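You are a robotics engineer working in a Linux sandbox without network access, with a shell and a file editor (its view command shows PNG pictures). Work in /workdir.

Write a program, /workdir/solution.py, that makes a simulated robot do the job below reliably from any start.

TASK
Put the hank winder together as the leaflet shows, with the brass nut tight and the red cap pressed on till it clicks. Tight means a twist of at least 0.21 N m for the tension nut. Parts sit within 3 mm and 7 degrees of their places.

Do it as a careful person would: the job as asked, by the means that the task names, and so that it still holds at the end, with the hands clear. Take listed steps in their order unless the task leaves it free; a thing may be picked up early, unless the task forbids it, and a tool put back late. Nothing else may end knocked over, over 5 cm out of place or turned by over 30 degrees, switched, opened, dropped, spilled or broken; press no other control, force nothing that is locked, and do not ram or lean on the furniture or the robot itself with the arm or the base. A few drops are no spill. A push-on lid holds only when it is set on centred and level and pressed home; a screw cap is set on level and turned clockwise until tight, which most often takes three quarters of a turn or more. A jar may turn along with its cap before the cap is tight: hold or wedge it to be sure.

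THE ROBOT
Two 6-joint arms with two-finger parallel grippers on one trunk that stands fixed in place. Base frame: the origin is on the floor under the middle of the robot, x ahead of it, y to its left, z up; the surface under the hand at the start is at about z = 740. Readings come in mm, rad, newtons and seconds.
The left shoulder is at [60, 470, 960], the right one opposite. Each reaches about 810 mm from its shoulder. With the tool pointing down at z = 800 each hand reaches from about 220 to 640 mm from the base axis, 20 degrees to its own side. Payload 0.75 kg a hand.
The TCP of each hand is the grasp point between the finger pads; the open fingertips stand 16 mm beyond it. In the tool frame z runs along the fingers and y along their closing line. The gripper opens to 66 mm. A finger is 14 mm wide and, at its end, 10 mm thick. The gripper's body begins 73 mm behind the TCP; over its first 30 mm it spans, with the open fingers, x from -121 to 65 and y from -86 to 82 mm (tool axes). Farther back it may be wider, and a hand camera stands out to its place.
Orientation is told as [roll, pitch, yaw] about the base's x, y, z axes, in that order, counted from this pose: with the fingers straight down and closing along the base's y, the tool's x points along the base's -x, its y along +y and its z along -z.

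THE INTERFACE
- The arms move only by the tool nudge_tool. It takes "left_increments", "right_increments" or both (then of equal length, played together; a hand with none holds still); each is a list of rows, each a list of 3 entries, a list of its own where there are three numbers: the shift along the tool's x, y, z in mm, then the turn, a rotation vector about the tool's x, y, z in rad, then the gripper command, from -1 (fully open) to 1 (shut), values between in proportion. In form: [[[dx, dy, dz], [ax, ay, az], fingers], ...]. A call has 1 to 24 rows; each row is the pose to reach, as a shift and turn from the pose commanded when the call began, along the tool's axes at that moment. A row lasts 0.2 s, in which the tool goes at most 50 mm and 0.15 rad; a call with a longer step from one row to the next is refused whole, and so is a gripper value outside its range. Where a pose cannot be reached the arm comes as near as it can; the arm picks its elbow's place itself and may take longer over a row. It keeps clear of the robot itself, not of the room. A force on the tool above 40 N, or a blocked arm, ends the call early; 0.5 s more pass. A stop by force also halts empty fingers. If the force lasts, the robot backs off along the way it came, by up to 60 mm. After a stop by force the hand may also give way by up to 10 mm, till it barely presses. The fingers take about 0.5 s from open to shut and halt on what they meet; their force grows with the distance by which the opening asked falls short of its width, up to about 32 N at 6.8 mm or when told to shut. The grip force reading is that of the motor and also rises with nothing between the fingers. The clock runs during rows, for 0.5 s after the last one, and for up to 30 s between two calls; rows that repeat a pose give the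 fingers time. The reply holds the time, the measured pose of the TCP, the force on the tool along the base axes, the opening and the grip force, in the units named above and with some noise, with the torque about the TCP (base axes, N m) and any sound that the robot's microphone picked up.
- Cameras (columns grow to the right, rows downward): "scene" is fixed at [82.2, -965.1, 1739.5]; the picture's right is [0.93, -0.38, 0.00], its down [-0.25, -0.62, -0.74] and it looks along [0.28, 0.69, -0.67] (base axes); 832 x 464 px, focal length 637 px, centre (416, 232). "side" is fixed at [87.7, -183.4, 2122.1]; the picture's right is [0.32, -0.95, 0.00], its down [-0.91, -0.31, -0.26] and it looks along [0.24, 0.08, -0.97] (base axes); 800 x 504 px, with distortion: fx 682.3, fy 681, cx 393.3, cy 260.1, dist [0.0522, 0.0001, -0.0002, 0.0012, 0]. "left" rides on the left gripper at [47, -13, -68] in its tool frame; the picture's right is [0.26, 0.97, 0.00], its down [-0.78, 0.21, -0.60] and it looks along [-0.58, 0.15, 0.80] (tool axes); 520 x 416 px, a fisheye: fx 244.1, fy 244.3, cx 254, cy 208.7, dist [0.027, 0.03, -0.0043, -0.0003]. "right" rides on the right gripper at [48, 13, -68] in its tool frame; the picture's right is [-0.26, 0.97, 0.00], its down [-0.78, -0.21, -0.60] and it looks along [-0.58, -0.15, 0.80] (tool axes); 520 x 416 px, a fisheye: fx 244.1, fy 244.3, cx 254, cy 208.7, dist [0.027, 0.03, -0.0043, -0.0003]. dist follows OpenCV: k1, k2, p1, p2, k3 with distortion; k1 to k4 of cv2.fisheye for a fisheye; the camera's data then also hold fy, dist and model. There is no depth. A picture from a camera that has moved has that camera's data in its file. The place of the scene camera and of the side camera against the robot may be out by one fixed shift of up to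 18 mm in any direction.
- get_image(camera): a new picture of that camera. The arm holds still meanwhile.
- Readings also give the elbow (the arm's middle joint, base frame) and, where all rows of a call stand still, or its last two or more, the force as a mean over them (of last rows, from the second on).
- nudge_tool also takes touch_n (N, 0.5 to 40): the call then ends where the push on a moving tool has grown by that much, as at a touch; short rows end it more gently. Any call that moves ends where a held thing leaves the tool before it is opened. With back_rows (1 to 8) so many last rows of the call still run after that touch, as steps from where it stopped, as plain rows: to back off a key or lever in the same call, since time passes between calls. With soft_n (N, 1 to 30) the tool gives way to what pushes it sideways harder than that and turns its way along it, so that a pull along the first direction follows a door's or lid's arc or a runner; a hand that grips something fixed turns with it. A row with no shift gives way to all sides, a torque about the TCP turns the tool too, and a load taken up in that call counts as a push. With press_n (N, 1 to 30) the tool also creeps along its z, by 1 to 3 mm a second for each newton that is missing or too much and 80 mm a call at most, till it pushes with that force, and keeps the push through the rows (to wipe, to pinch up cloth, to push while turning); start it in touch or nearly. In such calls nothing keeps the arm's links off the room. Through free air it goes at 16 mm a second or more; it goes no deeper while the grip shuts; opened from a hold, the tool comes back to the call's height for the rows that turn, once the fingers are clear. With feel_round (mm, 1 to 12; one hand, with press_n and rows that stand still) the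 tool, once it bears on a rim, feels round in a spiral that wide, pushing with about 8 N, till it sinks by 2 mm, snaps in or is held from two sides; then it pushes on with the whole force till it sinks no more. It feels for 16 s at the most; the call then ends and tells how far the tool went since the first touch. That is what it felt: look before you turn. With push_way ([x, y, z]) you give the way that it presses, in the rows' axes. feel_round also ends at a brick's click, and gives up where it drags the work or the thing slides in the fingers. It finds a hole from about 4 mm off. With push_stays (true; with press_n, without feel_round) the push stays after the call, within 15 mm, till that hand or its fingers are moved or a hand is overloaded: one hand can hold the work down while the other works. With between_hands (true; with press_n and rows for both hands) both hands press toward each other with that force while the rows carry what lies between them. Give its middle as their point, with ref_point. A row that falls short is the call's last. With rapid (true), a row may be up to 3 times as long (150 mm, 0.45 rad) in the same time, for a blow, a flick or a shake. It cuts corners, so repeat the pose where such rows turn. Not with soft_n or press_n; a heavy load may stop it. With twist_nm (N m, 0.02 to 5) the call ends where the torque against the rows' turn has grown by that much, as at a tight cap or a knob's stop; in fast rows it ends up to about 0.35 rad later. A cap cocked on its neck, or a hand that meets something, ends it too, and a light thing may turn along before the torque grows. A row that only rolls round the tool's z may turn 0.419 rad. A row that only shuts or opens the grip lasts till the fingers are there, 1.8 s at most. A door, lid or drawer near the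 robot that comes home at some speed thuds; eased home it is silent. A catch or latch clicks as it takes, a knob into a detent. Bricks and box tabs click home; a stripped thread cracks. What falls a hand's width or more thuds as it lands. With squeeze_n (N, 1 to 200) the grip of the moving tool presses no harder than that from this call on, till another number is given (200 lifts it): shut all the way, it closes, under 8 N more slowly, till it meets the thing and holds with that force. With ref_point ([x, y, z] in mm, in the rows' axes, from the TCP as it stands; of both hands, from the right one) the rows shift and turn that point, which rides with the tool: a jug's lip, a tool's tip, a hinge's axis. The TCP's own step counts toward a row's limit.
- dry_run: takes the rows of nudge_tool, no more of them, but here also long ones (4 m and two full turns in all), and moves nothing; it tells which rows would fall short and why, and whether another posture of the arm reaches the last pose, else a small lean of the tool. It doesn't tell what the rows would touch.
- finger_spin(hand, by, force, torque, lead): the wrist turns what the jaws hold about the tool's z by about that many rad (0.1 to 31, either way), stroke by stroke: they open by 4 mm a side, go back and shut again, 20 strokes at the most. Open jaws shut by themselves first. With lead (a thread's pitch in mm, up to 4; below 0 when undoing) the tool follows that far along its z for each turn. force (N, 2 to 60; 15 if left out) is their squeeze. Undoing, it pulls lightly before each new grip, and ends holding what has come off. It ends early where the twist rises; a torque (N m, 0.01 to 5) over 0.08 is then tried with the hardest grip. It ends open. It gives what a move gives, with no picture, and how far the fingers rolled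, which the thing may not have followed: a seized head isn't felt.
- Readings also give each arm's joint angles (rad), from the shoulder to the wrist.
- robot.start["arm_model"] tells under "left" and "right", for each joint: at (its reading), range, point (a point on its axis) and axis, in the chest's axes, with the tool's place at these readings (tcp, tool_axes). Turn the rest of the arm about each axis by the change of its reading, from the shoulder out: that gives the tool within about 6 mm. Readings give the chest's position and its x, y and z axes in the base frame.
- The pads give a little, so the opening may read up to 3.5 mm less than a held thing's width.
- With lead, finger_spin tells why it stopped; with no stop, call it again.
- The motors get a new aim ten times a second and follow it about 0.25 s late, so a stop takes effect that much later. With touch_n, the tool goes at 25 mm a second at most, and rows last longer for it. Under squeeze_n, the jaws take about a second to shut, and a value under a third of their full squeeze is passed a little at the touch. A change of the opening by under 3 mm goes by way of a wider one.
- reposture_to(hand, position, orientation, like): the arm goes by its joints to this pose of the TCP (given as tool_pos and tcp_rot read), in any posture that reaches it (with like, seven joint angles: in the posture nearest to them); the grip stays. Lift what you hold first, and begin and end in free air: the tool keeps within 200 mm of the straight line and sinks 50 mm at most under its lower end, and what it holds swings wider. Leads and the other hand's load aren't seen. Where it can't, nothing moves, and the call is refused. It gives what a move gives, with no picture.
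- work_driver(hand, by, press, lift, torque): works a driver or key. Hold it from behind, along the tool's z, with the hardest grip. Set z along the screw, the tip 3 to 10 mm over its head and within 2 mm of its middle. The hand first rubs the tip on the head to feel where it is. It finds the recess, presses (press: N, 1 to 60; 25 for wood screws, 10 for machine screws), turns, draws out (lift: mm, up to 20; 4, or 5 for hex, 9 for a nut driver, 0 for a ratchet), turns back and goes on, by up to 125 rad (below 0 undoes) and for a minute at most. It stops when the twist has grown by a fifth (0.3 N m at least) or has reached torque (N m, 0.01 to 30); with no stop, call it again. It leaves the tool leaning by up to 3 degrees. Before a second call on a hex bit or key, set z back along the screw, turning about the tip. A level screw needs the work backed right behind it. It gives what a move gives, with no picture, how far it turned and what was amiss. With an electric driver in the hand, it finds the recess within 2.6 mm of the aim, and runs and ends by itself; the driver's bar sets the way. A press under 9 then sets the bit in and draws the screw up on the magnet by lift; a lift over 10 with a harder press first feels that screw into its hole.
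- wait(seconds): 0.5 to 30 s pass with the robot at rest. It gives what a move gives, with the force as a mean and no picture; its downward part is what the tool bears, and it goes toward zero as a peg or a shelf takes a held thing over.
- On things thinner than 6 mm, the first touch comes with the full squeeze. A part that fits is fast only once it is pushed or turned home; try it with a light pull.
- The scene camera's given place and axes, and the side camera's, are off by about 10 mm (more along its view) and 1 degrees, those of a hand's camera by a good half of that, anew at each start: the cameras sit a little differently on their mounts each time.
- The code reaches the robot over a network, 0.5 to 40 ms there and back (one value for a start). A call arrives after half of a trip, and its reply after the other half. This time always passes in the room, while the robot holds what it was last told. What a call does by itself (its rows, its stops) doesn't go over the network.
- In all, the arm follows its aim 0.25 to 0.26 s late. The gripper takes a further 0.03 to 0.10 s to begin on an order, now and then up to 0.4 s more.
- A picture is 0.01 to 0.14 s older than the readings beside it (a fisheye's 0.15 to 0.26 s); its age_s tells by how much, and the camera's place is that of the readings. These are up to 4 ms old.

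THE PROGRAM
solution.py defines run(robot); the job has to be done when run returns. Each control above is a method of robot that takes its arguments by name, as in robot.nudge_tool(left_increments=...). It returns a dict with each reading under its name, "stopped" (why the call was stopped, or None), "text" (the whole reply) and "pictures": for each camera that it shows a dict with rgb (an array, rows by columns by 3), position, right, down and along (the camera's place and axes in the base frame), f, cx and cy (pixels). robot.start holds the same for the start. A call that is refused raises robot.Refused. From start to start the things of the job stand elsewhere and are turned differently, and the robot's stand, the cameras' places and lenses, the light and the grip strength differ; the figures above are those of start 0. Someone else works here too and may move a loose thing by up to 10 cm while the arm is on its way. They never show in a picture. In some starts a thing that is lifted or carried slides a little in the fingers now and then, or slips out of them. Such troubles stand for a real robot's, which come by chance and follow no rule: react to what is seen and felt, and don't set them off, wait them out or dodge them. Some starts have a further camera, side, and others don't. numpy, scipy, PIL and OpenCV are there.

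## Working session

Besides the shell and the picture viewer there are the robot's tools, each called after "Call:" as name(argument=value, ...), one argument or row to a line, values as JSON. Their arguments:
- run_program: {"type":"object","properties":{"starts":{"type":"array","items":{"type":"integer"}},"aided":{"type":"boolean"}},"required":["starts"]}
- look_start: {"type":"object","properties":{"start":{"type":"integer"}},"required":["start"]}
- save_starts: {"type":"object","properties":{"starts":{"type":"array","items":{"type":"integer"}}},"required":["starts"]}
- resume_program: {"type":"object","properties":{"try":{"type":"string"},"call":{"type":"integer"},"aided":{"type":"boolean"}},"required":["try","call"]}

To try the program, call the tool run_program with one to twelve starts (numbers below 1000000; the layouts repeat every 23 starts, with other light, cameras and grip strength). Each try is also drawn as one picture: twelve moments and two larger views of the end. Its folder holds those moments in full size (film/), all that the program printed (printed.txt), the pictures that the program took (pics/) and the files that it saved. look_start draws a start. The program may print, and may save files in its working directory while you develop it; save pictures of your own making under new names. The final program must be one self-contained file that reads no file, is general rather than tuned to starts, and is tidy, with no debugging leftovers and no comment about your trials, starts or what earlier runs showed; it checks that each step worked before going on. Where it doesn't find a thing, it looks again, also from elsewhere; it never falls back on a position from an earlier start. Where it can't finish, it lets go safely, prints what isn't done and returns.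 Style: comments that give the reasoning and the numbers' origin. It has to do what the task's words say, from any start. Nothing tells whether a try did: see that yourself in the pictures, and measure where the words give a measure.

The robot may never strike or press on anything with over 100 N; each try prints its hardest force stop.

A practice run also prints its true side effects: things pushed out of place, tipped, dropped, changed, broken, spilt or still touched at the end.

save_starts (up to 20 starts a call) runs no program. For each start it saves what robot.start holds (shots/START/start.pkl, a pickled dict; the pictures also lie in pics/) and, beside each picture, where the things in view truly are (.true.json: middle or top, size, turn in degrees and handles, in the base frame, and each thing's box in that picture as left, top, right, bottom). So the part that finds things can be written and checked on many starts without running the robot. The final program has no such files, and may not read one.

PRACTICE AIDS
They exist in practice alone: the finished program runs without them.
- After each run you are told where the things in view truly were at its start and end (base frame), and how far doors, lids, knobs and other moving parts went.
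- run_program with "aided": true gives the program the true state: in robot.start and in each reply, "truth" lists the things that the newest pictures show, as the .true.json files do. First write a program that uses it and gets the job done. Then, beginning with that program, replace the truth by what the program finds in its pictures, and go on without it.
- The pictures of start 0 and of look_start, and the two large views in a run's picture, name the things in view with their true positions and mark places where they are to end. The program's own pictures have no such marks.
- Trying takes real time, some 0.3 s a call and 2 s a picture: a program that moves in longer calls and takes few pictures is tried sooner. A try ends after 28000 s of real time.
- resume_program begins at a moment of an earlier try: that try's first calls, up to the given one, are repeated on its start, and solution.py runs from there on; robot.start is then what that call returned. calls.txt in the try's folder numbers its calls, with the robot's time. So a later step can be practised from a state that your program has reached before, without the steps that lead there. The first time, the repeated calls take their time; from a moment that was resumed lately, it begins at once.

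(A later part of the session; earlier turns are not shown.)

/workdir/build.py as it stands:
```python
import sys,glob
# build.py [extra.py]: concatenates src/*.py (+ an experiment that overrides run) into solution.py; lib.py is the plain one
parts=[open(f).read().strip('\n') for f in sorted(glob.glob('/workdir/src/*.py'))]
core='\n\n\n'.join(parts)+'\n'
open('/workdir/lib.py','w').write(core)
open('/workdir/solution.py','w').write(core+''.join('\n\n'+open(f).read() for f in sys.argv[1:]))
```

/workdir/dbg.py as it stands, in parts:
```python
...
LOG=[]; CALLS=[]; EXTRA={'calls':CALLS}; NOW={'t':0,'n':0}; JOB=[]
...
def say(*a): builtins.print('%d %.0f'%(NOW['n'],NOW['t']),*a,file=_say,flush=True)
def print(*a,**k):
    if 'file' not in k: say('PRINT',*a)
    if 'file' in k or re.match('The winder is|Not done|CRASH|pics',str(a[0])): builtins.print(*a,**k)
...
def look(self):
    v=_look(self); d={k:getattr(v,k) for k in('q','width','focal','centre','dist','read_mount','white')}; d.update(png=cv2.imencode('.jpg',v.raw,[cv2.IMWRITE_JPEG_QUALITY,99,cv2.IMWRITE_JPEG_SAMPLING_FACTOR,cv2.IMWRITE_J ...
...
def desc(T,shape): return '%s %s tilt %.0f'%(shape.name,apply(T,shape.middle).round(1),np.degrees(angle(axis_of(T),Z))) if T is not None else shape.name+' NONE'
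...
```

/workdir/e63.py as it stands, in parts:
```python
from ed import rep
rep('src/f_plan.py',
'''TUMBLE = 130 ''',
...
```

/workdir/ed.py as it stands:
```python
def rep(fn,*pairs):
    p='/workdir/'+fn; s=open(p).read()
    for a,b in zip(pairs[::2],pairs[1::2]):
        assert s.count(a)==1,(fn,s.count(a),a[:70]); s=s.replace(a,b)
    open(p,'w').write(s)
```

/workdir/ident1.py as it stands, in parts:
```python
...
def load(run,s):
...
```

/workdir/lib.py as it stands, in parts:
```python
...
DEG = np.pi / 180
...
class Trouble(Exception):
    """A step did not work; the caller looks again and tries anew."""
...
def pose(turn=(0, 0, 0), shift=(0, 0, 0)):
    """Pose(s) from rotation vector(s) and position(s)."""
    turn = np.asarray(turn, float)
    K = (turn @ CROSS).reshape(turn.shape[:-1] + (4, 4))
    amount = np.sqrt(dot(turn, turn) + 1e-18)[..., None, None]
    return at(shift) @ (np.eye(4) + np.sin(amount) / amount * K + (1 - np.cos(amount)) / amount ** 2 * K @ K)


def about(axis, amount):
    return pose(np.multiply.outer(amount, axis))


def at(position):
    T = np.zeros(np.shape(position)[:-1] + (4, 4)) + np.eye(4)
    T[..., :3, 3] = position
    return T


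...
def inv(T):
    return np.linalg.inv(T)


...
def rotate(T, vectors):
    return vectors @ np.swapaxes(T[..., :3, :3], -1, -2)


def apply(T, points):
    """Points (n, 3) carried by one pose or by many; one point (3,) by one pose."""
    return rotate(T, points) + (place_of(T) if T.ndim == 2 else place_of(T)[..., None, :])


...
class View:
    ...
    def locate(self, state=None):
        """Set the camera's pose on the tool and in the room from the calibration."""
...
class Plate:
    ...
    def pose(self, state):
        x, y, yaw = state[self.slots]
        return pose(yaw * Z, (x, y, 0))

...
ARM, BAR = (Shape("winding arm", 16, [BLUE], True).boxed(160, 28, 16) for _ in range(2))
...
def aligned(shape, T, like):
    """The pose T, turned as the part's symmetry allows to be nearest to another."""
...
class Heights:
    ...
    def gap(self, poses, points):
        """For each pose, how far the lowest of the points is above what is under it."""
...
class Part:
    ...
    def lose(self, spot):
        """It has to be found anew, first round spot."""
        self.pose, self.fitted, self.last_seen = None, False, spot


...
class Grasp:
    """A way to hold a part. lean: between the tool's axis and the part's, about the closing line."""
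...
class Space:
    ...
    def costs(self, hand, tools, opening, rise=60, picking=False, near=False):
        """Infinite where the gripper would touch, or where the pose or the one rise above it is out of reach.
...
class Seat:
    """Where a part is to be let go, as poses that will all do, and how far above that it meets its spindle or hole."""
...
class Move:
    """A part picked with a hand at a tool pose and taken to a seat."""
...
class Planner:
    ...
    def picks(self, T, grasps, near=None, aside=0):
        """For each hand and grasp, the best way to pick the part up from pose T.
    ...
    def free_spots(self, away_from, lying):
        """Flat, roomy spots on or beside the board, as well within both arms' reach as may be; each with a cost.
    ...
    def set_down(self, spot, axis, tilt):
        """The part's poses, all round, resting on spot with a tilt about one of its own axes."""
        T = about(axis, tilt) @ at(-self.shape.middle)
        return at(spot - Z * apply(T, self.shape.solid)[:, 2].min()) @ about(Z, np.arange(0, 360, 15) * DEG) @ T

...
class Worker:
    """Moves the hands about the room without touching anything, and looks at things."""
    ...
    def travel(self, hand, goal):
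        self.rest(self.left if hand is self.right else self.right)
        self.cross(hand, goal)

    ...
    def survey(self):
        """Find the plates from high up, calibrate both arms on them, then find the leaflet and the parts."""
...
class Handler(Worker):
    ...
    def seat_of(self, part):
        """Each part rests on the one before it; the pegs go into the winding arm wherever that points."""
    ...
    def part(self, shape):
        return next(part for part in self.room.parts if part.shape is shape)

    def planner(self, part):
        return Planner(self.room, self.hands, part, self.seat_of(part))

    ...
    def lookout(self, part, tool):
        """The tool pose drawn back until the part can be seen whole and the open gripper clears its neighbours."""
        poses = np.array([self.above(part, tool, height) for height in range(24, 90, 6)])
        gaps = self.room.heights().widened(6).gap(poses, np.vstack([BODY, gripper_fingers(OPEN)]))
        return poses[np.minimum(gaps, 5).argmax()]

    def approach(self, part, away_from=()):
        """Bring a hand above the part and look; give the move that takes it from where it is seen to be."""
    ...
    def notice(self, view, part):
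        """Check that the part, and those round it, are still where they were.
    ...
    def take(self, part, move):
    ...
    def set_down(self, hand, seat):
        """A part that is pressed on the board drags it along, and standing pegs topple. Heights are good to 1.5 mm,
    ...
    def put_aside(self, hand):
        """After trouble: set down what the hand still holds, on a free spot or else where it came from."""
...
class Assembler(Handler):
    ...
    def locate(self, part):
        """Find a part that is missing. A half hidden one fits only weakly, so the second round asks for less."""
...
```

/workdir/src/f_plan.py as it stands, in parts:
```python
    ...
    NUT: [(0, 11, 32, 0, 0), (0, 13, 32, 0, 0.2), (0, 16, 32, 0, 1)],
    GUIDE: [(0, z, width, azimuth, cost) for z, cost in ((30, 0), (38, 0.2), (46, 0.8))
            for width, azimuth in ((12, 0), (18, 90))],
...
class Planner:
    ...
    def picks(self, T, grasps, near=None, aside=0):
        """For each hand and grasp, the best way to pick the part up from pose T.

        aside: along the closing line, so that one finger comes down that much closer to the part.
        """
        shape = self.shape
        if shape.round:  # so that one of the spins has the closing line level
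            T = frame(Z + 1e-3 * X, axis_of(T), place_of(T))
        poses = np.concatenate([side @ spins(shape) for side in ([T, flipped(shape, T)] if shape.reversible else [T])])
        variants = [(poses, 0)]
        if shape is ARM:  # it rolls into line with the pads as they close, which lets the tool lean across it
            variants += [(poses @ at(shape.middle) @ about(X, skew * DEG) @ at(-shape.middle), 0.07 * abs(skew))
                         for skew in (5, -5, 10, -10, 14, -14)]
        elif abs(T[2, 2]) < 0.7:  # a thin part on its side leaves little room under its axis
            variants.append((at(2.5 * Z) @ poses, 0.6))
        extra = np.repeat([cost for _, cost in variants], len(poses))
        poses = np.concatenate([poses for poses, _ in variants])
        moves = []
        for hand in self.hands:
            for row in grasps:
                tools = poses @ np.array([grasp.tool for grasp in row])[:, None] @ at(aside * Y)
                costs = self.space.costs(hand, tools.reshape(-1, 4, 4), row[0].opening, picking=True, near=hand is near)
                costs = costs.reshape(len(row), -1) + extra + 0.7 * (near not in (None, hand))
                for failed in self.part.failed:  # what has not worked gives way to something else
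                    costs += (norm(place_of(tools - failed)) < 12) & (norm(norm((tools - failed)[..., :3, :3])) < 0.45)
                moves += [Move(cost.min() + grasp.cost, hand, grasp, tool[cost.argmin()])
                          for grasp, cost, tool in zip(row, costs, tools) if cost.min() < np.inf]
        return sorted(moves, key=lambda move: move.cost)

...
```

```bash
cd /workdir && python - <<'EOF'
from ed import rep
rep('src/f_plan.py',
'''((30, 0), (38, 0.2), (46, 0.8))''','''((30, 0), (38, 0.2), (46, 0.8), (20, 1), (10, 1.5))''',
'''        variants = [(poses, 0)]
        if shape is ARM:  # it rolls into line with the pads as they close, which lets the tool lean across it
            variants += [(poses @ at(shape.middle) @ about(X, skew * DEG) @ at(-shape.middle), 0.07 * abs(skew))
                         for skew in (5, -5, 10, -10, 14, -14)]
        elif abs(T[2, 2]) < 0.7:  # a thin part on its side leaves little room under its axis
            variants.append((at(2.5 * Z) @ poses, 0.6))
''','''        variants, length = [(poses, 0)], X if shape is ARM else Z
        lying = abs(rotate(T, length)[2]) < 0.7
        if lying and not shape.round:  # a bar rolls into line with the closing pads, so the tool may lean across it
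            variants += [(poses @ at(shape.middle) @ about(length, skew * DEG) @ at(-shape.middle), 0.07 * abs(skew))
                         for skew in (5, -5, 10, -10, 14, -14)]
        if lying and shape is not ARM:  # a thin part on its side leaves little room under its axis
            variants += [(at(2.5 * Z) @ poses, cost + 0.6) for poses, cost in variants]
''')
EOF
python build.py && (timeout 570 python mc2.py [4] 'range(20)' v > v/mcA.txt 2>&1 & timeout 570 python mc2.py [4] 'range(20,50)' > v/mcB.txt 2>&1; wait); sed 's/base \[.*board \[[^]]*\]//' v/mcA.txt v/mcB.txt | cut -c1-200;  sed -n 650,677p runs/036_start5004/calls.txt | cut -c1-60 | tr '\n' ';'
```

```text
   0 r65(18.0)>433,114/105 l-60(6.1)>433,-53/0 r-5(0.2) from [ 591. -157.  746.]  
   1 l50(13.5)>391,-13/0 r0(0.0) from [474. -84. 755.]  
   2 r-60(7.8)>390,-57/0 r0(0.0) from [ 551. -355.  760.]  
   3 r115(16.3)>346,6/105 r50(9.0)>338,-33/0 r0(0.0) from [ 327. -289.  746.]  
   4 r120(16.7)>445,-67/105 r-60(6.7)>293,37/0 r0(0.0) from [ 327. -251.  746.]  
   5 r-60(5.8)>292,33/0 r0(0.0) from [ 273. -233.  746.]  
   6 r-60(6.9)>367,-101/0 r0(0.0) from [508.  50. 755.]  
   7 l-75(17.4)>421,-45/105 r-60(6.1)>389,-141/0 r-5(0.1) from [471. 113. 755.]  
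   8 l120(15.5)>332,79/105 l-60(6.5)>292,55/0 r-5(0.1) from [294. 144. 755.]  
   9 l-60(13.8)>426,-43/0 r0(0.0) from [372.  90. 755.]  
   10 r-60(6.8)>297,29/0 r0(0.0) from [ 289. -210.  746.]  
   11 r-60(7.1)>339,-137/0 r0(0.0) from [351. -24. 755.]  
   12 l-120(15.6)>425,22/105 r50(9.5)>409,-25/0 r0(0.0) from [405.  -8. 755.]  
   13 l105(17.1)>434,28/105 r-60(5.8)>410,-107/0 r0(0.0) from [462.  81. 755.]  
   14 r-55(15.0)>345,-15/0 r0(0.0) from [ 553. -266.  746.]  
   15  from [661.  54. 755.]   r[0, 0, 0, 0, 0] l[0, 0, 0, 0, 0] picks 0
   16 r-60(15.1)>358,-93/0 r0(0.0) from [ 350. -446.  746.]  
   17 l-50(11.3)>361,1/0 r0(0.0) from [545.  47. 755.]  
   18  from [639. 155. 755.]   r[0, 0, 0, 0, 0] l[0, 0, 0, 0, 0] picks 0
   19 l-60(5.6)>416,-41/0 r0(0.0) from [407.  14. 755.]  
line guide [1. 0. 0.] 90 bad 2 of 20 relays 1.2 cpu 1
   0 r-60(5.4)>393,-125/0 r-5(0.1) from [ 599. -156.  749.]  
   1 r-50(4.3)>351,3/0 r0(0.0) from [474. -84. 758.]  
   2 r-60(5.1)>390,-193/0 r0(0.0) from [ 551. -355.  763.]  
   3 r-60(7.9)>290,-49/0 r0(0.0) from [ 327. -289.  749.]  
   4 r45(5.3)>293,-91/0 r0(0.0) from [ 327. -251.  749.]  
   5 r-75(14.2)>332,57/90 l45(4.4)>292,33/0 r0(0.0) from [ 273. -233.  749.]  
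   6 l-130(13.1)>423,-53/90 r50(4.7)>359,-61/0 r0(0.0) from [508.  50. 758.]  
   7 l-50(5.1)>389,-141/0 r-5(0.1) from [471. 113. 758.]  
   8 l40(7.0)>396,23/0 r-10(0.4) from [294. 144. 758.]  
   9 r-130(14.4)>426,-43/105 l50(5.3)>426,-43/0 r0(0.0) from [ 439. -401.  763.]  
   10 r-120(14.4)>441,-19/90 l-50(5.2)>345,-3/0 r0(0.0) from [ 289. -210.  749.]  
   11 r-130(12.9)>387,87/90 l-55(4.2)>355,7/0 r0(0.0) from [351. -24. 758.]  
   12 l-55(4.6)>353,-1/0 r0(0.0) from [405.  -8. 758.]  
   13 l40(5.8)>434,-51/0 r0(0.0) from [462.  81. 758.]  
   14 r50(4.8)>385,-7/0 r0(0.0) from [ 553. -266.  749.]  
   15  from [661.  54. 758.]   r[0, 0, 0, 0, 0] l[0, 0, 0, 0, 0] picks 0
   16 r-60(7.2)>358,-93/0 r0(0.0) from [ 350. -446.  749.]  
   17 r-45(6.5)>361,1/0 r0(0.0) from [545.  47. 758.]  
   18 l-125(13.1)>465,22/90 r50(4.4)>393,-41/0 r0(0.0) from [639. 155. 758.]  
   19 r-50(4.0)>352,-1/0 r0(0.0) from [407.  14. 758.]  
line guide [0. 1. 0.] 90 bad 1 of 20 relays 1.2 cpu 1
   29  from [ 610. -122.  746.]   r[0, 0, 0, 0, 0] l[0, 0, 0, 0, 0] picks 0
   36  from [597. -38. 755.]   r[0, 0, 0, 0, 0] l[0, 0, 0, 0, 0] picks 0
line guide [1. 0. 0.] 90 bad 2 of 30 relays 1.4 cpu 1
   29  from [ 610. -122.  749.]   r[88, 88, 48, 48, 0] l[0, 0, 0, 0, 0] picks 0
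   40  from [575. -14. 758.]   r[66, 66, 0, 0, 0] l[0, 0, 0, 0, 0] picks 0
   42  from [584. -60. 749.]   r[0, 0, 0, 0, 0] l[2, 2, 0, 0, 0] picks 0
line guide [0. 1. 0.] 90 bad 3 of 30 relays 1.4 cpu 2
650 1155.1 s get_image;651 1158.2 s nudge_tool;652 1159.2 s wait;653 1159.3 s get_image;654 1164.5 s nudge_tool;655 1169.6 s nudge_tool;656 1170.7 s wait;657 1170.7 s get_image;658 1178.4 s nudge_tool;659 1182.5 s nudge_tool;660 1183.6 s wait;661 1183.6 s get_image;662 1186.7 s nudge_tool;663 1187.7 s wait;664 1187.8 s get_image;665 1193.0 s nudge_tool;666 1198.1 s nudge_tool;667 1199.2 s wait;668 1199.2 s get_image;669 1207.0 s nudge_tool;670 1211.1 s nudge_tool;671 1212.2 s wait;672 1212.2 s get_image;673 1215.2 s nudge_tool;674 1216.3 s wait;675 1216.3 s get_image;676 1221.5 s nudge_tool;677 1226.7 s nudge_tool;
```

```bash
cd /workdir && grep -c get_image runs/036_start5004/calls.txt; ls runs/036_start5004/pics/*.png | grep -v 000_ | wc -l; paste <(grep get_image runs/036_start5004/calls.txt) <(ls runs/036_start5004/pics/*.png | grep -v /000_ | xargs -n1 basename) | tail -42 | head -14
cat > exp8.py <<'EOF'
_search=Worker.search
def _first(self,parts,spot,views=()):
    if not EXTRA.get('marked'):
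        EXTRA['marked']=1
        for k,p in enumerate(self.room.parts[:6]): self.nut_tight=k>=3; p.pose,p.fitted=self.seat_of(p).pose,True
    return _search(self,parts,spot,views)
Worker.search=_first
EOF
python build.py dbg.py exp8.py
```

```text
114
114
554 984.2 s get_image	605_left.png
570 1021.4 s get_image	622_left.png
580 1033.3 s get_image	632_left.png
586 1049.9 s get_image	639_right.png
596 1066.8 s get_image	649_right.png
617 1090.3 s get_image	670_right.png
622 1096.4 s get_image	675_right.png
627 1109.6 s get_image	681_left.png
641 1137.7 s get_image	695_right.png
644 1141.9 s get_image	698_right.png
647 1147.3 s get_image	701_right.png
650 1155.1 s get_image	704_right.png
653 1159.3 s get_image	707_right.png
657 1170.7 s get_image	712_left.png
```

Call:
resume_program(
  try="runs/036_start5004",
  call=641,
  aided=false,
)

```text
start 5004: the program ran to its end; ended at 2602 s after 822 calls; force stops 0; side effects: none; picture: runs/037_start5004/film.png
truly, at the start (base frame, mm): cork drag washer middle [471.0, 259.0, 755.0], turned -159.0 degrees; feed spool middle [583.0, 245.0, 769.0], turned 40.0 degrees; tension cone middle [367.0, 89.0, 757.0], turned -107.0 degrees; line guide middle [560.0, -30.0, 782.0], turned -90.0 degrees; arm bush middle [297.0, 188.0, 753.0], turned 90.0 degrees; winding arm middle [488.0, 88.0, 762.0], turned 72.0 degrees; hank peg middle [650.0, 172.0, 773.0], turned 176.0 degrees; hank peg middle [645.0, 121.0, 773.0], turned -131.0 degrees; tension nut middle [349.0, -40.0, 758.0], turned 91.0 degrees; spindle cap middle [367.0, 29.0, 758.0], turned 112.0 degrees; winder parts board middle [470.0, 95.0, 752.0], turned -90.0 degrees; winder base middle [460.0, -265.0, 787.0], turned -90.0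 degrees
truly, at the end (base frame, mm): cork drag washer middle [437.0, -146.0, 760.0], turned 84.0 degrees; feed spool middle [437.0, -145.0, 786.0], turned -143.0 degrees; tension cone middle [438.0, -146.0, 814.0], turned -120.0 degrees; line guide middle [561.0, -26.0, 782.0], turned -89.0 degrees; arm bush middle [405.0, -45.0, 763.0], turned -103.0 degrees; winding arm middle [452.0, -325.0, 762.0], turned 95.0 degrees; hank peg middle [650.0, 172.0, 773.0], turned 176.0 degrees; hank peg middle [645.0, 121.0, 773.0], turned -131.0 degrees; tension nut middle [438.0, -146.0, 831.0], turned 66.0 degrees; spindle cap middle [367.0, 32.0, 758.0], turned 113.0 degrees; winder parts board middle [470.0, 99.0, 752.0], turned -89.0 degrees; winder base middle [447.0, -260.0, 787.0], turned -85.0 degrees; winder leaflet middle [781.0, -155.0, 873.0], turned -75.0 degrees
CRASH
pics 179 cpu 74 mem 806 fitted 6
```

```bash
cd /workdir && head -40 runs/037_start5004/say.txt | cut -c1-220; sed -n '1,3p;638,645p' runs/037_start5004/calls.txt; wc -l runs/037_start5004/calls.txt runs/036_start5004/calls.txt
```

```text
3 1128 plate 0 [   0.     0.     0.   455.3 -273.9    0.1]
7 1137 plate 1 [ 477.2  103.7    0.1  455.3 -273.9    0.1]
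76 1306 survey 19 leaflet [ 677.3 -124.8  740. ] missing []
81 1324 MOVE 19 winding arm [457.1   9.  761.7] tilt 3 r lean -15 z 7 cost 1.1 final
88 1334  miss [-0.3 -1.1 -2.2]
90 1337  in 0 [0. 0. 0.] from edge 174 298 cpu 0.0
90 1337 took w 27.8
94 1346  inhand 20 [-0.8  0.4  0.5] tilt -0.7 
103 1356   lower enter 2.5 from [ 0.2 -0.3 14.1] to [-0.3 -0.5 -0.9] F 4
103 1356  enter True calls 9 fr [1.3 1.  0.7 1.7 1.  1.1]
104 1358   lower insert 12 from [ 0.   0.  11.7] to [-0.3  0.1 -0.1] F 6
107 1361   lower insert 3 from [0.1 0.1 3.7] to [ 0.1 -0.1  1.6] F 6
109 1362  inhand 21 [0.2 0.1 0.6] tilt 0.3 err [-0.5 -0.7  0.7]
109 1362  held 21 [-0.5 -0.7  0.7] 
118 1380 plates [ 470.3   90.    -0.   446.6 -265.8    0.1]
125 1392 NOT SEEN winding arm 22 +7
125 1392 PRINT The winding arm: it is not seen in its place.
129 1402 plates [ 470.5   90.    -0.   446.4 -265.9    0.1]
250 1661 search 60 ['winding arm NONE']
260 1682 on winder 63 winding arm [ 451.2 -328.3  762.4] tilt 1
267 1697 MOVE 64 winding arm [ 451.4 -328.5  762.1] tilt 0 r lean -0 z 11 cost 1.5 final
273 1705  miss [1.1 0.8 0.5]
275 1708  in 0 [0. 0. 0.] from edge 169 631 cpu 0.0
275 1708 took w 27.4
278 1712  inhand 65 [-1.8  0.2  1.3] tilt 0.1 
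287 1721   lower enter 2.5 from [-0.2  0.1 15.6] to [ 0.8  0.3 -0.4] F 8
287 1721  enter True calls 9 fr [1.  1.1 1.  1.8 1.3 0.8]
289 1724   lower insert 12 from [ 0.   0.  12.2] to [ 0.   0.2 -0.8] F 8
291 1726   lower insert 3 from [ 0.1 -0.2  2.9] to [-1.  -0.5 -0.8] F 2
293 1727  inhand 66 [-0.7  0.5 -0.9] tilt 0.7 err [ 0.1 -0.9  0.1]
293 1727  held 66 [ 0.1 -0.9  0.1] 
304 1743 NOT SEEN winding arm 67 +6
304 1743 PRINT The winding arm: it is not seen in its place.
307 1750 plates [ 470.9   93.5    0.   447.  -265.7    0.1]
375 1869 search 92 ['winding arm [ 453.1 -346.8  762.3] tilt 0']
384 1890 MOVE 93 winding arm [ 452.1 -328.   762.2] tilt 0 r lean 5 z 11 cost 1.5 final
390 1898  miss [-2.6 -1.2 -1.5]
392 1902  in 0 [0. 0. 0.] from edge 168 632 cpu 0.0
392 1902 took w 27.5
395 1905  inhand 94 [-0.3  0.3 -0.8] tilt -0.0 
1 3.2 s nudge_tool
2 5.7 s nudge_tool
3 6.7 s wait
638 1119.3 s nudge_tool
639 1123.4 s nudge_tool
640 1124.5 s wait
641 1124.5 s get_image
642 1126.9 s nudge_tool
643 1127.9 s wait
644 1128.0 s get_image
645 1132.2 s nudge_tool
 1463 runs/037_start5004/calls.txt
  761 runs/036_start5004/calls.txt
 2224 total
```

View /workdir/runs/037_start5004/film.png

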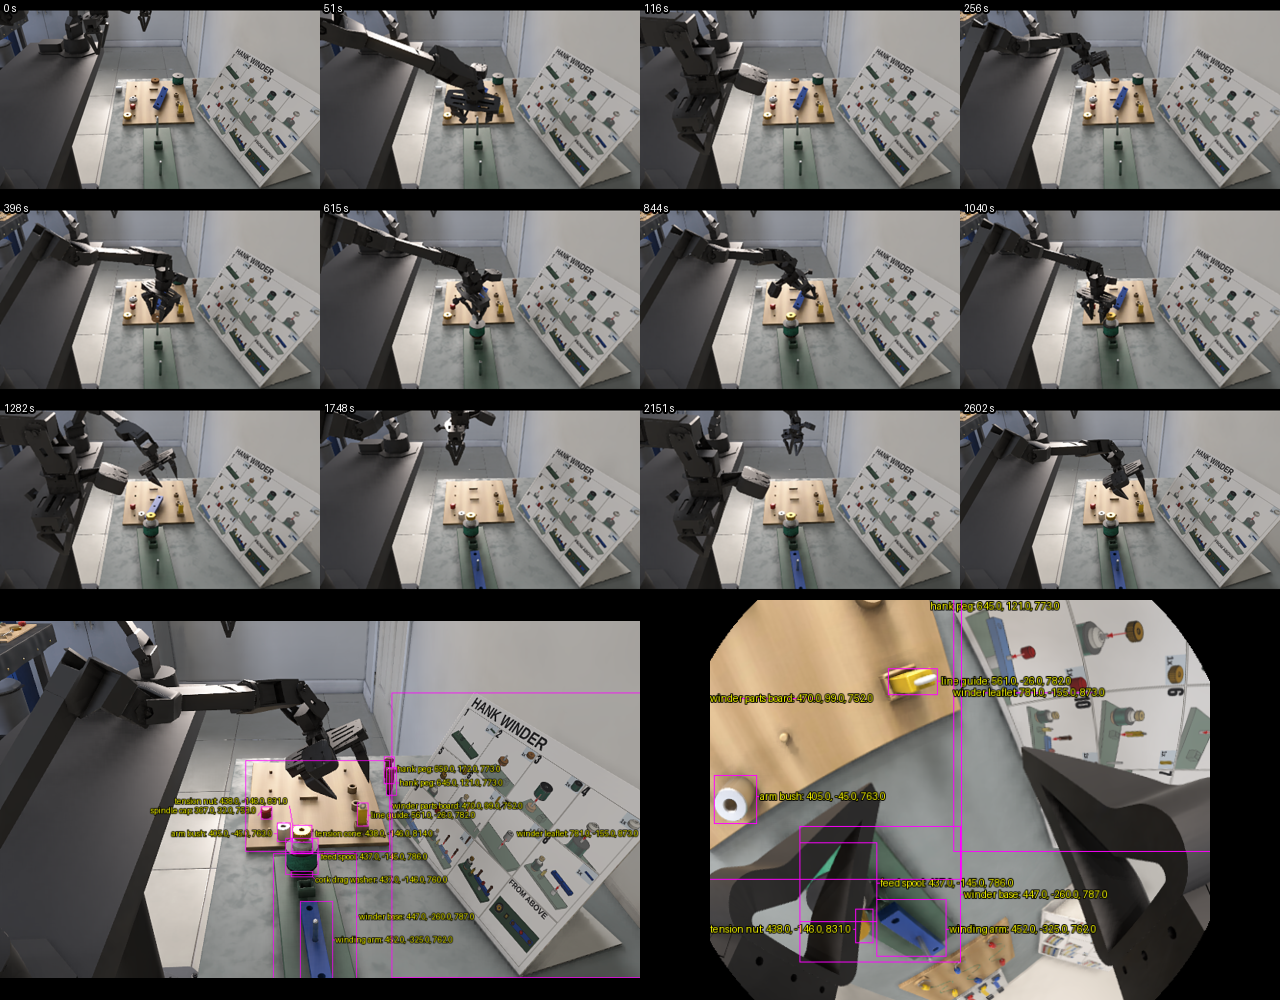

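```bash
cd /workdir && cat > exp9.py <<'EOF'
def place(job,part,grasps,turns):
    pl=job.planner(part); best=Move(); spots=[s for s,_ in pl.free_spots((),False)]
    T=turns@at(-ARM.middle); T=at(-np.outer(apply(T,ARM.solid)[...,2].min(1),Z))@T
    poses=np.concatenate([at(s)@about(Z,a*DEG)@T for s in spots[:10] for a in range(0,360,20)])
    poses=poses[pl.space.wide.gap(poses,ARM.solid[::7])>-1]
    for m in pl.picks(part.pose,grasps)[:14]:
        c=pl.space.costs(m.hand,poses@m.grasp.tool,m.grasp.opening)+m.cost
        if c.min()<best.cost: best=Move(c.min(),m.hand,m.grasp,m.tool,Seat(poses[c<c.min()+.05]))
    if not best.hand: return False
    before=part.pose; job.travel(best.hand,job.lookout(part,best.tool)); job.notice(job.look(best.hand),part)
    best.tool=aligned(ARM,part.pose,before)@inv(before)@best.tool
    job.take(part,best); job.set_down(best.hand,best.seat); return True
def relay(job,p,away=()):
    m=job.approach(p,away)
    if m is None: say('NO MOVE'); return
    job.take(p,m); job.set_down(m.hand,m.seat)
def assemble(job):
    job.survey(); p=job.part(ARM); L=np.array([-55,-45,-35,35,45,55])*DEG; done=0
    for k in range(14):
        try:
            if not job.locate(p): break
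            up=abs(p.pose[2,:3]).argmax(); say('STATE','end edge flat'.split()[up],p.middle,'pic',len(LOG)-1)
            if up==2:
                if done>=2: break
                if not place(job,p,[[Grasp(ARM,(65,8,28,0,0),l) for l in L]],about(Y,np.array([90,-90])*DEG)): relay(job,p,[p.middle])
            elif up==0:
                if not place(job,p,[[Grasp(ARM,(65,14,16,0,0),l,True) for l in L]],about(X,np.array([90,-90])*DEG)): say('no regrasp'); break
            else:
                if k%2: p.lose(p.middle); job.locate(p)
                say('TEST'); relay(job,p,[np.zeros(3)]); done+=1; say('AFTER',desc(p.pose,ARM))
        except Trouble as t:
            say('TROUBLE',t)
            for h in job.hands: job.put_aside(h)
    raise Trouble('test over')
Assembler.assemble=assemble
EOF
python build.py dbg.py exp9.py && python -c "import solution" && rm -f say.txt trace.txt
```

```text
(no output)
```

Call:
run_program(
  starts=[2,7,10,12,16,18],
  aided=true,
)

```text
start 2: the program ran to its end; ended at 496 s after 237 calls; force stops 0; side effects: none; picture: runs/038_start2/film.png
truly, at the start (base frame, mm): cork drag washer middle [344.0, -1.0, 754.0], turned -108.0 degrees; feed spool middle [572.0, 161.0, 769.0], turned 95.0 degrees; tension cone middle [611.0, -104.0, 748.0], turned 69.0 degrees; line guide middle [576.0, -24.0, 782.0], turned -92.0 degrees; arm bush middle [358.0, 130.0, 763.0], turned -2.0 degrees; winding arm middle [480.0, 144.0, 765.0], turned -92.0 degrees; hank peg middle [531.0, 49.0, 782.0], turned -140.0 degrees; hank peg middle [390.0, 286.0, 773.0], turned 73.0 degrees; tension nut middle [418.0, 55.0, 758.0], turned -78.0 degrees; spindle cap middle [497.0, -48.0, 758.0], turned -54.0 degrees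; winder parts board middle [489.0, 103.0, 752.0], turned -92.0 degrees; winder base middle [460.0, -265.0, 787.0], turned -90.0 degrees
truly, at the end (base frame, mm): cork drag washer middle [343.0, -1.0, 754.0], turned -108.0 degrees; feed spool middle [572.0, 161.0, 769.0], turned 95.0 degrees; tension cone middle [611.0, -104.0, 748.0], turned 69.0 degrees; line guide middle [576.0, -24.0, 782.0], turned -92.0 degrees; arm bush middle [358.0, 130.0, 763.0], turned -2.0 degrees; winding arm middle [475.0, 45.0, 829.0], turned -55.0 degrees; hank peg middle [531.0, 49.0, 782.0], turned -140.0 degrees; hank peg middle [390.0, 286.0, 773.0], turned 73.0 degrees; tension nut middle [418.0, 55.0, 758.0], turned -78.0 degrees; spindle cap middle [497.0, -48.0, 758.0], turned -54.0 degrees; yellow beaded hook middle [377.0, -558.0, 756.0], turned -82.0 degrees; blue beaded hook middle [463.0, -575.0, 756.0], turned -96.0 degrees; yellow rig braid middle [391.0, -663.0, 750.0]; winder base middle [460.0, -265.0, 787.0], turned -90.0 degrees; blue rig braid middle [471.0, -678.0, 750.0]; rig parts board middle [470.0, -675.0, 747.0], turned -90.0 degrees
Not done: test over. Not on the winder: cork washer, spool, cone, nut, line guide, bush, winding arm, red cap, peg, peg.
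pics 37 cpu 23 mem 190 fitted 0

start 7: the program ran to its end; ended at 605 s after 305 calls; force stops 0; side effects: none; picture: runs/038_start7/film.png
truly, at the start (base frame, mm): cork drag washer middle [362.0, -99.0, 746.0], turned -136.0 degrees; feed spool middle [459.0, 263.0, 769.0], turned -100.0 degrees; tension cone middle [619.0, 126.0, 754.0], turned -134.0 degrees; line guide middle [560.0, -30.0, 782.0], turned -90.0 degrees; arm bush middle [314.0, 4.0, 754.0], turned -10.0 degrees; winding arm middle [572.0, 20.0, 757.0], turned -180.0 degrees; hank peg middle [566.0, 261.0, 782.0], turned 149.0 degrees; hank peg middle [298.0, -57.0, 773.0], turned 148.0 degrees; tension nut middle [510.0, 78.0, 758.0], turned -60.0 degrees; spindle cap middle [303.0, 59.0, 749.0], turned -149.0 degrees; winder parts board middle [470.0, 95.0, 752.0], turned -90.0 degrees; winder base middle [460.0, -265.0, 787.0], turned -90.0 degrees
truly, at the end (base frame, mm): cork drag washer middle [362.0, -99.0, 746.0], turned -136.0 degrees; feed spool middle [458.0, 264.0, 769.0], turned -100.0 degrees; tension cone middle [619.0, 126.0, 754.0], turned -135.0 degrees; line guide middle [560.0, -28.0, 782.0], turned -90.0 degrees; arm bush middle [314.0, 4.0, 754.0], turned -10.0 degrees; winding arm middle [404.0, -6.0, 757.0], turned 90.0 degrees; hank peg middle [565.0, 263.0, 782.0], turned 149.0 degrees; hank peg middle [298.0, -57.0, 773.0], turned 148.0 degrees; tension nut middle [510.0, 80.0, 758.0], turned -60.0 degrees; spindle cap middle [303.0, 59.0, 749.0], turned -149.0 degrees; yellow beaded hook middle [377.0, -558.0, 756.0], turned -82.0 degrees; blue beaded hook middle [462.0, -576.0, 756.0], turned -96.0 degrees; yellow rig braid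 middle [390.0, -663.0, 750.0]; blue rig braid middle [470.0, -678.0, 750.0]; winder base middle [460.0, -265.0, 787.0], turned -90.0 degrees; rig parts board middle [470.0, -675.0, 747.0], turned -90.0 degrees
Not done: test over. Not on the winder: cork washer, spool, cone, nut, line guide, bush, winding arm, red cap, peg, peg.
pics 45 cpu 28 mem 182 fitted 0

start 10: the program ran to its end; ended at 852 s after 408 calls; force stops 0; side effects: none; picture: runs/038_start10/film.png
truly, at the start (base frame, mm): cork drag washer middle [368.0, 143.0, 755.0], turned -90.0 degrees; feed spool middle [554.0, 113.0, 768.0], turned 104.0 degrees; tension cone middle [504.0, 20.0, 757.0], turned -20.0 degrees; line guide middle [492.0, -92.0, 782.0], turned -91.0 degrees; arm bush middle [388.0, 65.0, 763.0], turned 154.0 degrees; winding arm middle [555.0, -139.0, 754.0], turned -83.0 degrees; hank peg middle [453.0, 42.0, 782.0], turned -35.0 degrees; hank peg middle [306.0, -32.0, 782.0], turned -142.0 degrees; tension nut middle [361.0, 7.0, 758.0], turned 141.0 degrees; spindle cap middle [565.0, 238.0, 749.0], turned -117.0 degrees; winder parts board middle [405.0, 35.0, 752.0], turned -91.0 degrees; winder base middle [410.0, -315.0, 787.0], turned -90.0 degrees
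truly, at the end (base frame, mm): cork drag washer middle [368.0, 143.0, 755.0], turned -90.0 degrees; feed spool middle [554.0, 113.0, 768.0], turned 104.0 degrees; tension cone middle [504.0, 20.0, 757.0], turned -20.0 degrees; line guide middle [492.0, -92.0, 782.0], turned -91.0 degrees; arm bush middle [388.0, 65.0, 763.0], turned 154.0 degrees; winding arm middle [358.0, -88.0, 757.0], turned 59.0 degrees; hank peg middle [453.0, 42.0, 782.0], turned -35.0 degrees; hank peg middle [306.0, -31.0, 782.0], turned -142.0 degrees; tension nut middle [322.0, 94.0, 758.0], turned 163.0 degrees; spindle cap middle [565.0, 238.0, 749.0], turned -117.0 degrees; yellow beaded hook middle [327.0, -608.0, 756.0], turned -82.0 degrees; blue beaded hook middle [412.0, -626.0, 756.0], turned -96.0 degrees; winder base middle [410.0, -315.0, 787.0], turned -90.0 degrees; yellow rig braid middle [340.0, -713.0, 750.0]; red beaded hook middle [509.0, -612.0, 756.0], turned -76.0 degrees; blue rig braid middle [420.0, -728.0, 750.0]
Not done: test over. Not on the winder: cork washer, spool, cone, nut, line guide, bush, winding arm, red cap, peg, peg.
pics 56 cpu 40 mem 184 fitted 0

start 12: the program ran to its end; ended at 790 s after 442 calls; force stops 0; side effects: none; picture: runs/038_start12/film.png
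truly, at the start (base frame, mm): cork drag washer middle [423.0, -17.0, 755.0], turned -105.0 degrees; feed spool middle [615.0, 253.0, 769.0], turned -25.0 degrees; tension cone middle [559.0, -121.0, 748.0], turned 15.0 degrees; line guide middle [585.0, -28.0, 782.0], turned -87.0 degrees; arm bush middle [585.0, 79.0, 763.0], turned -153.0 degrees; winding arm middle [303.0, -27.0, 748.0], turned -91.0 degrees; hank peg middle [387.0, 241.0, 782.0], turned -166.0 degrees; hank peg middle [497.0, -11.0, 782.0], turned -79.0 degrees; tension nut middle [415.0, 80.0, 758.0], turned 103.0 degrees; spindle cap middle [311.0, 227.0, 749.0], turned -61.0 degrees; winder base middle [460.0, -265.0, 787.0], turned -90.0 degrees; winder parts board middle [490.0, 93.0, 752.0], turned -87.0 degrees
truly, at the end (base frame, mm): cork drag washer middle [423.0, -17.0, 755.0], turned -105.0 degrees; feed spool middle [615.0, 253.0, 769.0], turned -25.0 degrees; tension cone middle [559.0, -121.0, 748.0], turned 15.0 degrees; line guide middle [585.0, -28.0, 782.0], turned -87.0 degrees; arm bush middle [585.0, 79.0, 763.0], turned -153.0 degrees; winding arm middle [569.0, -243.0, 748.0], turned -120.0 degrees; hank peg middle [387.0, 241.0, 782.0], turned -166.0 degrees; hank peg middle [497.0, -11.0, 782.0], turned -79.0 degrees; tension nut middle [415.0, 80.0, 758.0], turned 103.0 degrees; spindle cap middle [311.0, 227.0, 749.0], turned -61.0 degrees; yellow beaded hook middle [377.0, -558.0, 756.0], turned -82.0 degrees; blue beaded hook middle [462.0, -576.0, 756.0], turned -96.0 degrees; yellow rig braid middle [390.0, -663.0, 750.0]; winder base middle [460.0, -265.0, 787.0], turned -90.0 degrees; blue rig braid middle [470.0, -678.0, 750.0]; rig parts board middle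 [470.0, -675.0, 747.0], turned -90.0 degrees
Not done: test over. Not on the winder: cork washer, spool, cone, nut, line guide, bush, winding arm, red cap, peg, peg.
pics 61 cpu 48 mem 190 fitted 0

start 16: the program ran to its end; ended at 426 s after 212 calls; force stops 0; side effects: none; picture: runs/038_start16/film.png
truly, at the start (base frame, mm): cork drag washer middle [391.0, -135.0, 754.0], turned 39.0 degrees; feed spool middle [629.0, 194.0, 769.0], turned 134.0 degrees; tension cone middle [349.0, 205.0, 748.0], turned -85.0 degrees; line guide middle [616.0, -91.0, 782.0], turned -91.0 degrees; arm bush middle [399.0, 69.0, 763.0], turned -55.0 degrees; winding arm middle [575.0, -3.0, 757.0], turned -86.0 degrees; hank peg middle [402.0, 247.0, 773.0], turned 58.0 degrees; hank peg middle [342.0, 5.0, 773.0], turned -34.0 degrees; tension nut middle [651.0, -133.0, 758.0], turned -173.0 degrees; spindle cap middle [487.0, 201.0, 758.0], turned -59.0 degrees; winder parts board middle [529.0, 36.0, 752.0], turned -91.0 degrees; winder base middle [510.0, -315.0, 787.0], turned -90.0 degrees
truly, at the end (base frame, mm): cork drag washer middle [390.0, -135.0, 753.0], turned 40.0 degrees; feed spool middle [630.0, 194.0, 769.0], turned 134.0 degrees; tension cone middle [349.0, 205.0, 748.0], turned -85.0 degrees; line guide middle [617.0, -91.0, 782.0], turned -92.0 degrees; arm bush middle [399.0, 70.0, 763.0], turned -55.0 degrees; winding arm middle [470.0, -49.0, 757.0], turned 180.0 degrees; hank peg middle [402.0, 247.0, 773.0], turned 58.0 degrees; hank peg middle [342.0, 5.0, 773.0], turned -34.0 degrees; tension nut middle [652.0, -133.0, 758.0], turned -173.0 degrees; spindle cap middle [488.0, 201.0, 758.0], turned -59.0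 degrees; yellow beaded hook middle [427.0, -608.0, 756.0], turned -82.0 degrees; blue beaded hook middle [512.0, -626.0, 756.0], turned -96.0 degrees; winder base middle [510.0, -317.0, 787.0], turned -90.0 degrees; yellow rig braid middle [440.0, -713.0, 750.0]; blue rig braid middle [520.0, -728.0, 750.0]; rig parts board middle [520.0, -725.0, 747.0], turned -90.0 degrees
Not done: test over. Not on the winder: cork washer, spool, cone, nut, line guide, bush, winding arm, red cap, peg, peg.
pics 35 cpu 23 mem 188 fitted 0

start 18: the program ran to its end; ended at 648 s after 337 calls; force stops 0; side effects: none; picture: runs/038_start18/film.png
truly, at the start (base frame, mm): cork drag washer middle [395.0, 67.0, 755.0], turned -71.0 degrees; feed spool middle [337.0, 204.0, 769.0], turned 116.0 degrees; tension cone middle [378.0, -49.0, 757.0], turned 25.0 degrees; line guide middle [560.0, -30.0, 782.0], turned -90.0 degrees; arm bush middle [502.0, 29.0, 763.0], turned 80.0 degrees; winding arm middle [374.0, 288.0, 748.0], turned 1.0 degrees; hank peg middle [497.0, 67.0, 782.0], turned -2.0 degrees; hank peg middle [617.0, 206.0, 773.0], turned -16.0 degrees; tension nut middle [492.0, 250.0, 758.0], turned 99.0 degrees; spindle cap middle [602.0, 144.0, 758.0], turned 68.0 degrees; winder parts board middle [470.0, 95.0, 752.0], turned -90.0 degrees; winder base middle [460.0, -265.0, 787.0], turned -90.0 degrees
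truly, at the end (base frame, mm): cork drag washer middle [395.0, 67.0, 755.0], turned -71.0 degrees; feed spool middle [337.0, 204.0, 769.0], turned 116.0 degrees; tension cone middle [378.0, -49.0, 757.0], turned 25.0 degrees; line guide middle [560.0, -30.0, 782.0], turned -90.0 degrees; arm bush middle [502.0, 29.0, 763.0], turned 80.0 degrees; winding arm middle [446.0, 38.0, 829.0], turned 172.0 degrees; hank peg middle [497.0, 67.0, 782.0], turned -2.0 degrees; hank peg middle [617.0, 206.0, 773.0], turned -16.0 degrees; tension nut middle [492.0, 250.0, 758.0], turned 99.0 degrees; spindle cap middle [602.0, 144.0, 758.0], turned 68.0 degrees; yellow beaded hook middle [377.0, -558.0, 756.0], turned -82.0 degrees; blue beaded hook middle [463.0, -575.0, 756.0], turned -96.0 degrees; yellow rig braid middle [391.0, -663.0, 750.0]; winder base middle [460.0, -265.0, 787.0], turned -90.0 degrees; blue rig braid middle [471.0, -678.0, 750.0]; rig parts board middle [470.0, -675.0, 747.0], turned -90.0 degrees
Not done: test over. Not on the winder: cork washer, spool, cone, nut, line guide, bush, winding arm, red cap, peg, peg.
pics 48 cpu 42 mem 183 fitted 0
```

```bash
cd /workdir && for s in 2 7 10 12 16 18; do echo == $s; grep -E 'STATE|TEST|AFTER|TROUBLE|NO MOVE|regrasp|search|NONE|!|Trace' runs/038_start$s/say.txt | cut -c1-150; done; echo; grep -A9 TEST runs/038_start7/say.txt | cut -c1-150
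```

```text
== 2
79 190 STATE flat [483.6 139.6 765.7] pic 18
105 240 STATE end [398.4 -54.1 829.6] pic 21
148 331 search 27 ['nut [420.7  52.  758.7] tilt 0']
148 331 STATE edge [479.3  43.4 768.7] pic 26
148 331 TEST
180 387 AFTER winding arm [ 595.4 -265.8  747.9] tilt 0
180 387 STATE flat [ 595.4 -265.8  747.9] pic 30
206 424 STATE flat [431.4 -26.6 757. ] pic 33
235 489 STATE end [478.8  41.3 829.1] pic 36
235 489 no regrasp
== 7
75 174 STATE flat [569.5  25.6 757.9] pic 18
102 234 STATE end [439.6 -49.6 829.9] pic 21
131 294 STATE edge [420.9  35.8 765.6] pic 24
131 294 TEST
158 341 AFTER winding arm [403.1  -4.  757. ] tilt 0
158 341 STATE flat [403.1  -4.  757. ] pic 27
186 389 STATE flat [ 566.5 -203.8  748.3] pic 30
213 425 STATE flat [413.3  -5.4 757. ] pic 33
243 483 STATE end [440.7 -52.7 829.9] pic 36
272 544 STATE edge [421.1  35.1 764.7] pic 39
278 554 search 42 ['winding arm [421.6  34.8 763.6] tilt 88']
278 554 TEST
303 597 AFTER winding arm [402.9  -3.4 757. ] tilt 0
303 597 STATE flat [402.9  -3.4 757. ] pic 44
== 10
80 193 STATE flat [ 556.5 -136.1  754.2] pic 18
97 242 ! r right hand out of reach, approached as far as the arm can: row 24 (row 24: joint 5 at its end (1 is at the shoulder); sh
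98 243 ! r right hand out of reach, approached as far as the arm can: row 1 (row 1: joint 5 at its end (1 is at the shoulder); shor
111 262 STATE end [351.7 -99.4 829.8] pic 21
139 321 STATE edge [352.9 -95.  762.4] pic 24
139 321 TEST
180 398 search 32 ['nut [321.8  95.7 758.6] tilt 0']
180 398 TROUBLE not where it was: nut
180 398 STATE flat [394.  -47.6 757. ] pic 31
207 449 STATE flat [ 503.7 -248.7  748. ] pic 34
234 501 STATE end [ 369.3 -114.4  830. ] pic 37
266 569 STATE edge [366.6 -65.4 765.2] pic 40
266 569 TEST
295 633 AFTER winding arm [416.  -64.7 757. ] tilt 0
295 633 STATE flat [416.  -64.7 757. ] pic 43
322 679 STATE flat [ 504.2 -248.8  748. ] pic 46
349 730 STATE end [ 368.7 -111.9  829.7] pic 49
379 794 STATE edge [367.9 -64.6 765.4] pic 52
379 794 TEST
406 844 AFTER winding arm [359.1 -86.6 757. ] tilt 0
406 844 STATE flat [359.1 -86.6 757. ] pic 55
== 12
82 195 STATE flat [307.1 -25.9 748.3] pic 18
112 267 STATE end [464.4  41.3 829.3] pic 21
141 325 STATE edge [449.9 -61.5 767.3] pic 24
141 325 TEST
168 377 AFTER winding arm [ 591.4 -257.3  747.8] tilt 0
168 377 STATE flat [ 591.4 -257.3  747.8] pic 27
194 420 STATE flat [384.  -60.6 757. ] pic 30
221 458 STATE flat [ 577.3 -239.9  747.9] pic 33
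246 496 STATE flat [383.4 -63.1 757. ] pic 36
272 534 STATE flat [ 575.5 -241.   748. ] pic 39
297 570 STATE flat [383.2 -64.4 757. ] pic 42
324 608 STATE flat [ 576.8 -238.2  747.9] pic 45
348 643 STATE flat [384.4 -63.4 757. ] pic 48
359 659 TROUBLE it is not between the fingers
367 671 search 52 ['winding arm [384.4 -62.1 757.4] tilt 0']
367 671 STATE flat [384.4 -62.1 757.4] pic 51
392 713 STATE flat [ 576.9 -240.   748. ] pic 54
415 746 STATE flat [383.2 -64.4 757. ] pic 57
== 16
78 185 STATE flat [574.6  -1.  757.8] pic 18
90 217 TROUBLE the fingers are held up
90 217 STATE flat [574.5  -0.7 757.8] pic 19
119 259 STATE end [ 482.6 -103.6  831.1] pic 22
148 317 STATE edge [467.2   0.7 765.7] pic 25
154 327 search 28 ['winding arm [467.6   1.1 763. ] tilt 88']
154 327 TEST
182 375 AFTER winding arm [463.5 -62.4 755.6] tilt 114
182 375 STATE edge [463.5 -62.4 755.6] pic 30
182 375 TEST
210 418 AFTER winding arm [468.7 -46.5 757.1] tilt 0
210 418 STATE flat [468.7 -46.5 757.1] pic 34
== 18
79 188 STATE flat [370.2 291.2 748.5] pic 18
105 237 STATE flat [352.2  10.6 757.2] pic 21
136 290 STATE flat [ 566.6 -206.1  748.2] pic 24
161 326 STATE flat [ 367.  -189.9  748.1] pic 27
189 384 STATE end [413.1   3.9 829.6] pic 30
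220 446 STATE edge [423.9 -30.9 764.1] pic 33
228 465 search 36 ['winding arm [424.5 -30.  762.7] tilt 89']
228 465 TEST
253 512 AFTER winding arm [353.4  -0.4 756.9] tilt 0
253 512 STATE flat [353.4  -0.4 756.9] pic 38
279 554 STATE flat [ 567.  -204.   748.2] pic 41
307 593 STATE flat [ 367.4 -189.4  748. ] pic 44
335 640 STATE end [444.2  40.9 829.6] pic 47
335 640 no regrasp

131 294 TEST
135 309 MOVE 25 winding arm [421.4  35.3 764.1] tilt 90 l lean -90 z 8 cost 3.7 relay tilt 50
141 318  miss [-1.6  1.4 -1.8]
143 321  in 0 [0. 0. 0.] from edge 139 274 cpu 0.0
143 321 took w 15.5
147 329  inhand 26 [-2.6 -0.  -1.2] tilt -0.9 
153 336   lower set_down 2.5 from [ 0.8 -0.6 11.2] to [ 0.4  0.  -0.7] F 5
158 341 AFTER winding arm [403.1  -4.  757. ] tilt 0
158 341 STATE flat [403.1  -4.  757. ] pic 27
164 359 MOVE 28 winding arm [401.7  -2.9 758. ] tilt 0 r lean -5 z 7 cost 2.1 relay tilt 0
--
278 554 TEST
282 568 MOVE 42 winding arm [421.9  34.7 763.5] tilt 88 l lean -90 z 8 cost 3.7 relay tilt 50
287 574  miss [ 0.4 -0.5  0.3]
289 578  in 0 [0. 0. 0.] from edge 145 278 cpu 0.0
289 578 took w 15.6
293 586  inhand 43 [-0.8 -0.1  0. ] tilt -0.2 
298 592   lower set_down 2.5 from [-1.5 -1.2  8.7] to [-0.5  0.4 -0.3] F 5
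303 597 AFTER winding arm [402.9  -3.4 757. ] tilt 0
303 597 STATE flat [402.9  -3.4 757. ] pic 44
303 597 PRINT Not done: test over. Not on the winder: cork washer, spool, cone, nut, line guide, bush, winding arm, red cap, peg, peg.
```

```bash
cd /workdir && grep -A12 TEST runs/038_start16/say.txt | cut -c1-150 | head -24; python - <<'EOF'
import pickle,cv2,numpy as np
L=pickle.load(open('runs/038_start16/log.pkl','rb'))[0]
ims=[cv2.imdecode(L[k]['png'],1)[...,::-1] for k in range(28,34)]
for k in range(28,35): print(k,[(t['centre'],t['yaw'],t.get('tilt')) for t in L[k]['truth'] or [] if t['name']=='winding arm'])
cv2.imwrite('v/m.png',cv2.resize(np.vstack([np.hstack(ims[:3]),np.hstack(ims[3:])]),None,fx=.8,fy=.8,interpolation=cv2.INTER_AREA))
EOF
```

```text
154 327 TEST
157 338 MOVE 28 winding arm [467.5   1.  763.2] tilt 88 r lean -90 z 8 cost 4.1 relay tilt 50
164 347  miss [-0.1  0.6 -0.6]
166 350  in 0 [0. 0. 0.] from edge 134 435 cpu 0.0
166 350 took w 15.8
170 362  inhand 29 [-2.2  0.3 -1.1] tilt 0.5 
177 369   lower set_down 2.5 from [-0.7  1.1 13.1] to [ 0.3 -0.7 -0.5] F 3
182 375 AFTER winding arm [463.5 -62.4 755.6] tilt 114
182 375 STATE edge [463.5 -62.4 755.6] pic 30
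182 375 TEST
189 393 MOVE 32 winding arm [461.9 -63.3 757.3] tilt 0 r lean 10 z 7 cost 3.2 relay tilt 0
196 402  miss [ 0.8  0.9 -0.9]
198 405  in 0 [0. 0. 0.] from edge 130 495 cpu 0.0
198 405 took w 27.4
201 407  inhand 33 [-0.8  0.2 -1.1] tilt -0.5 
205 412   lower set_down 2.5 from [-0.7 -1.1  5.9] to [0.7 1.2 0.7] F 5
210 418 AFTER winding arm [468.7 -46.5 757.1] tilt 0
210 418 STATE flat [468.7 -46.5 757.1] pic 34
210 418 PRINT Not done: test over. Not on the winder: cork washer, spool, cone, nut, line guide, bush, winding arm, red cap, peg, peg.
212 426 PRINT pics 35 cpu 23 mem 188 fitted 0
28 [([468.0, -1.0, 763.0], 79.0, 90)]
29 [([470.0, -53.0, 789.0], 180.0, 51)]
30 [([463.0, -65.0, 757.0], 179.0, 0)]
31 [([463.0, -65.0, 757.0], 179.0, 0)]
32 [([463.0, -65.0, 757.0], 179.0, 0)]
33 [([467.0, -51.0, 780.0], 178.0, 0)]
34 [([470.0, -49.0, 757.0], 180.0, 0)]
```

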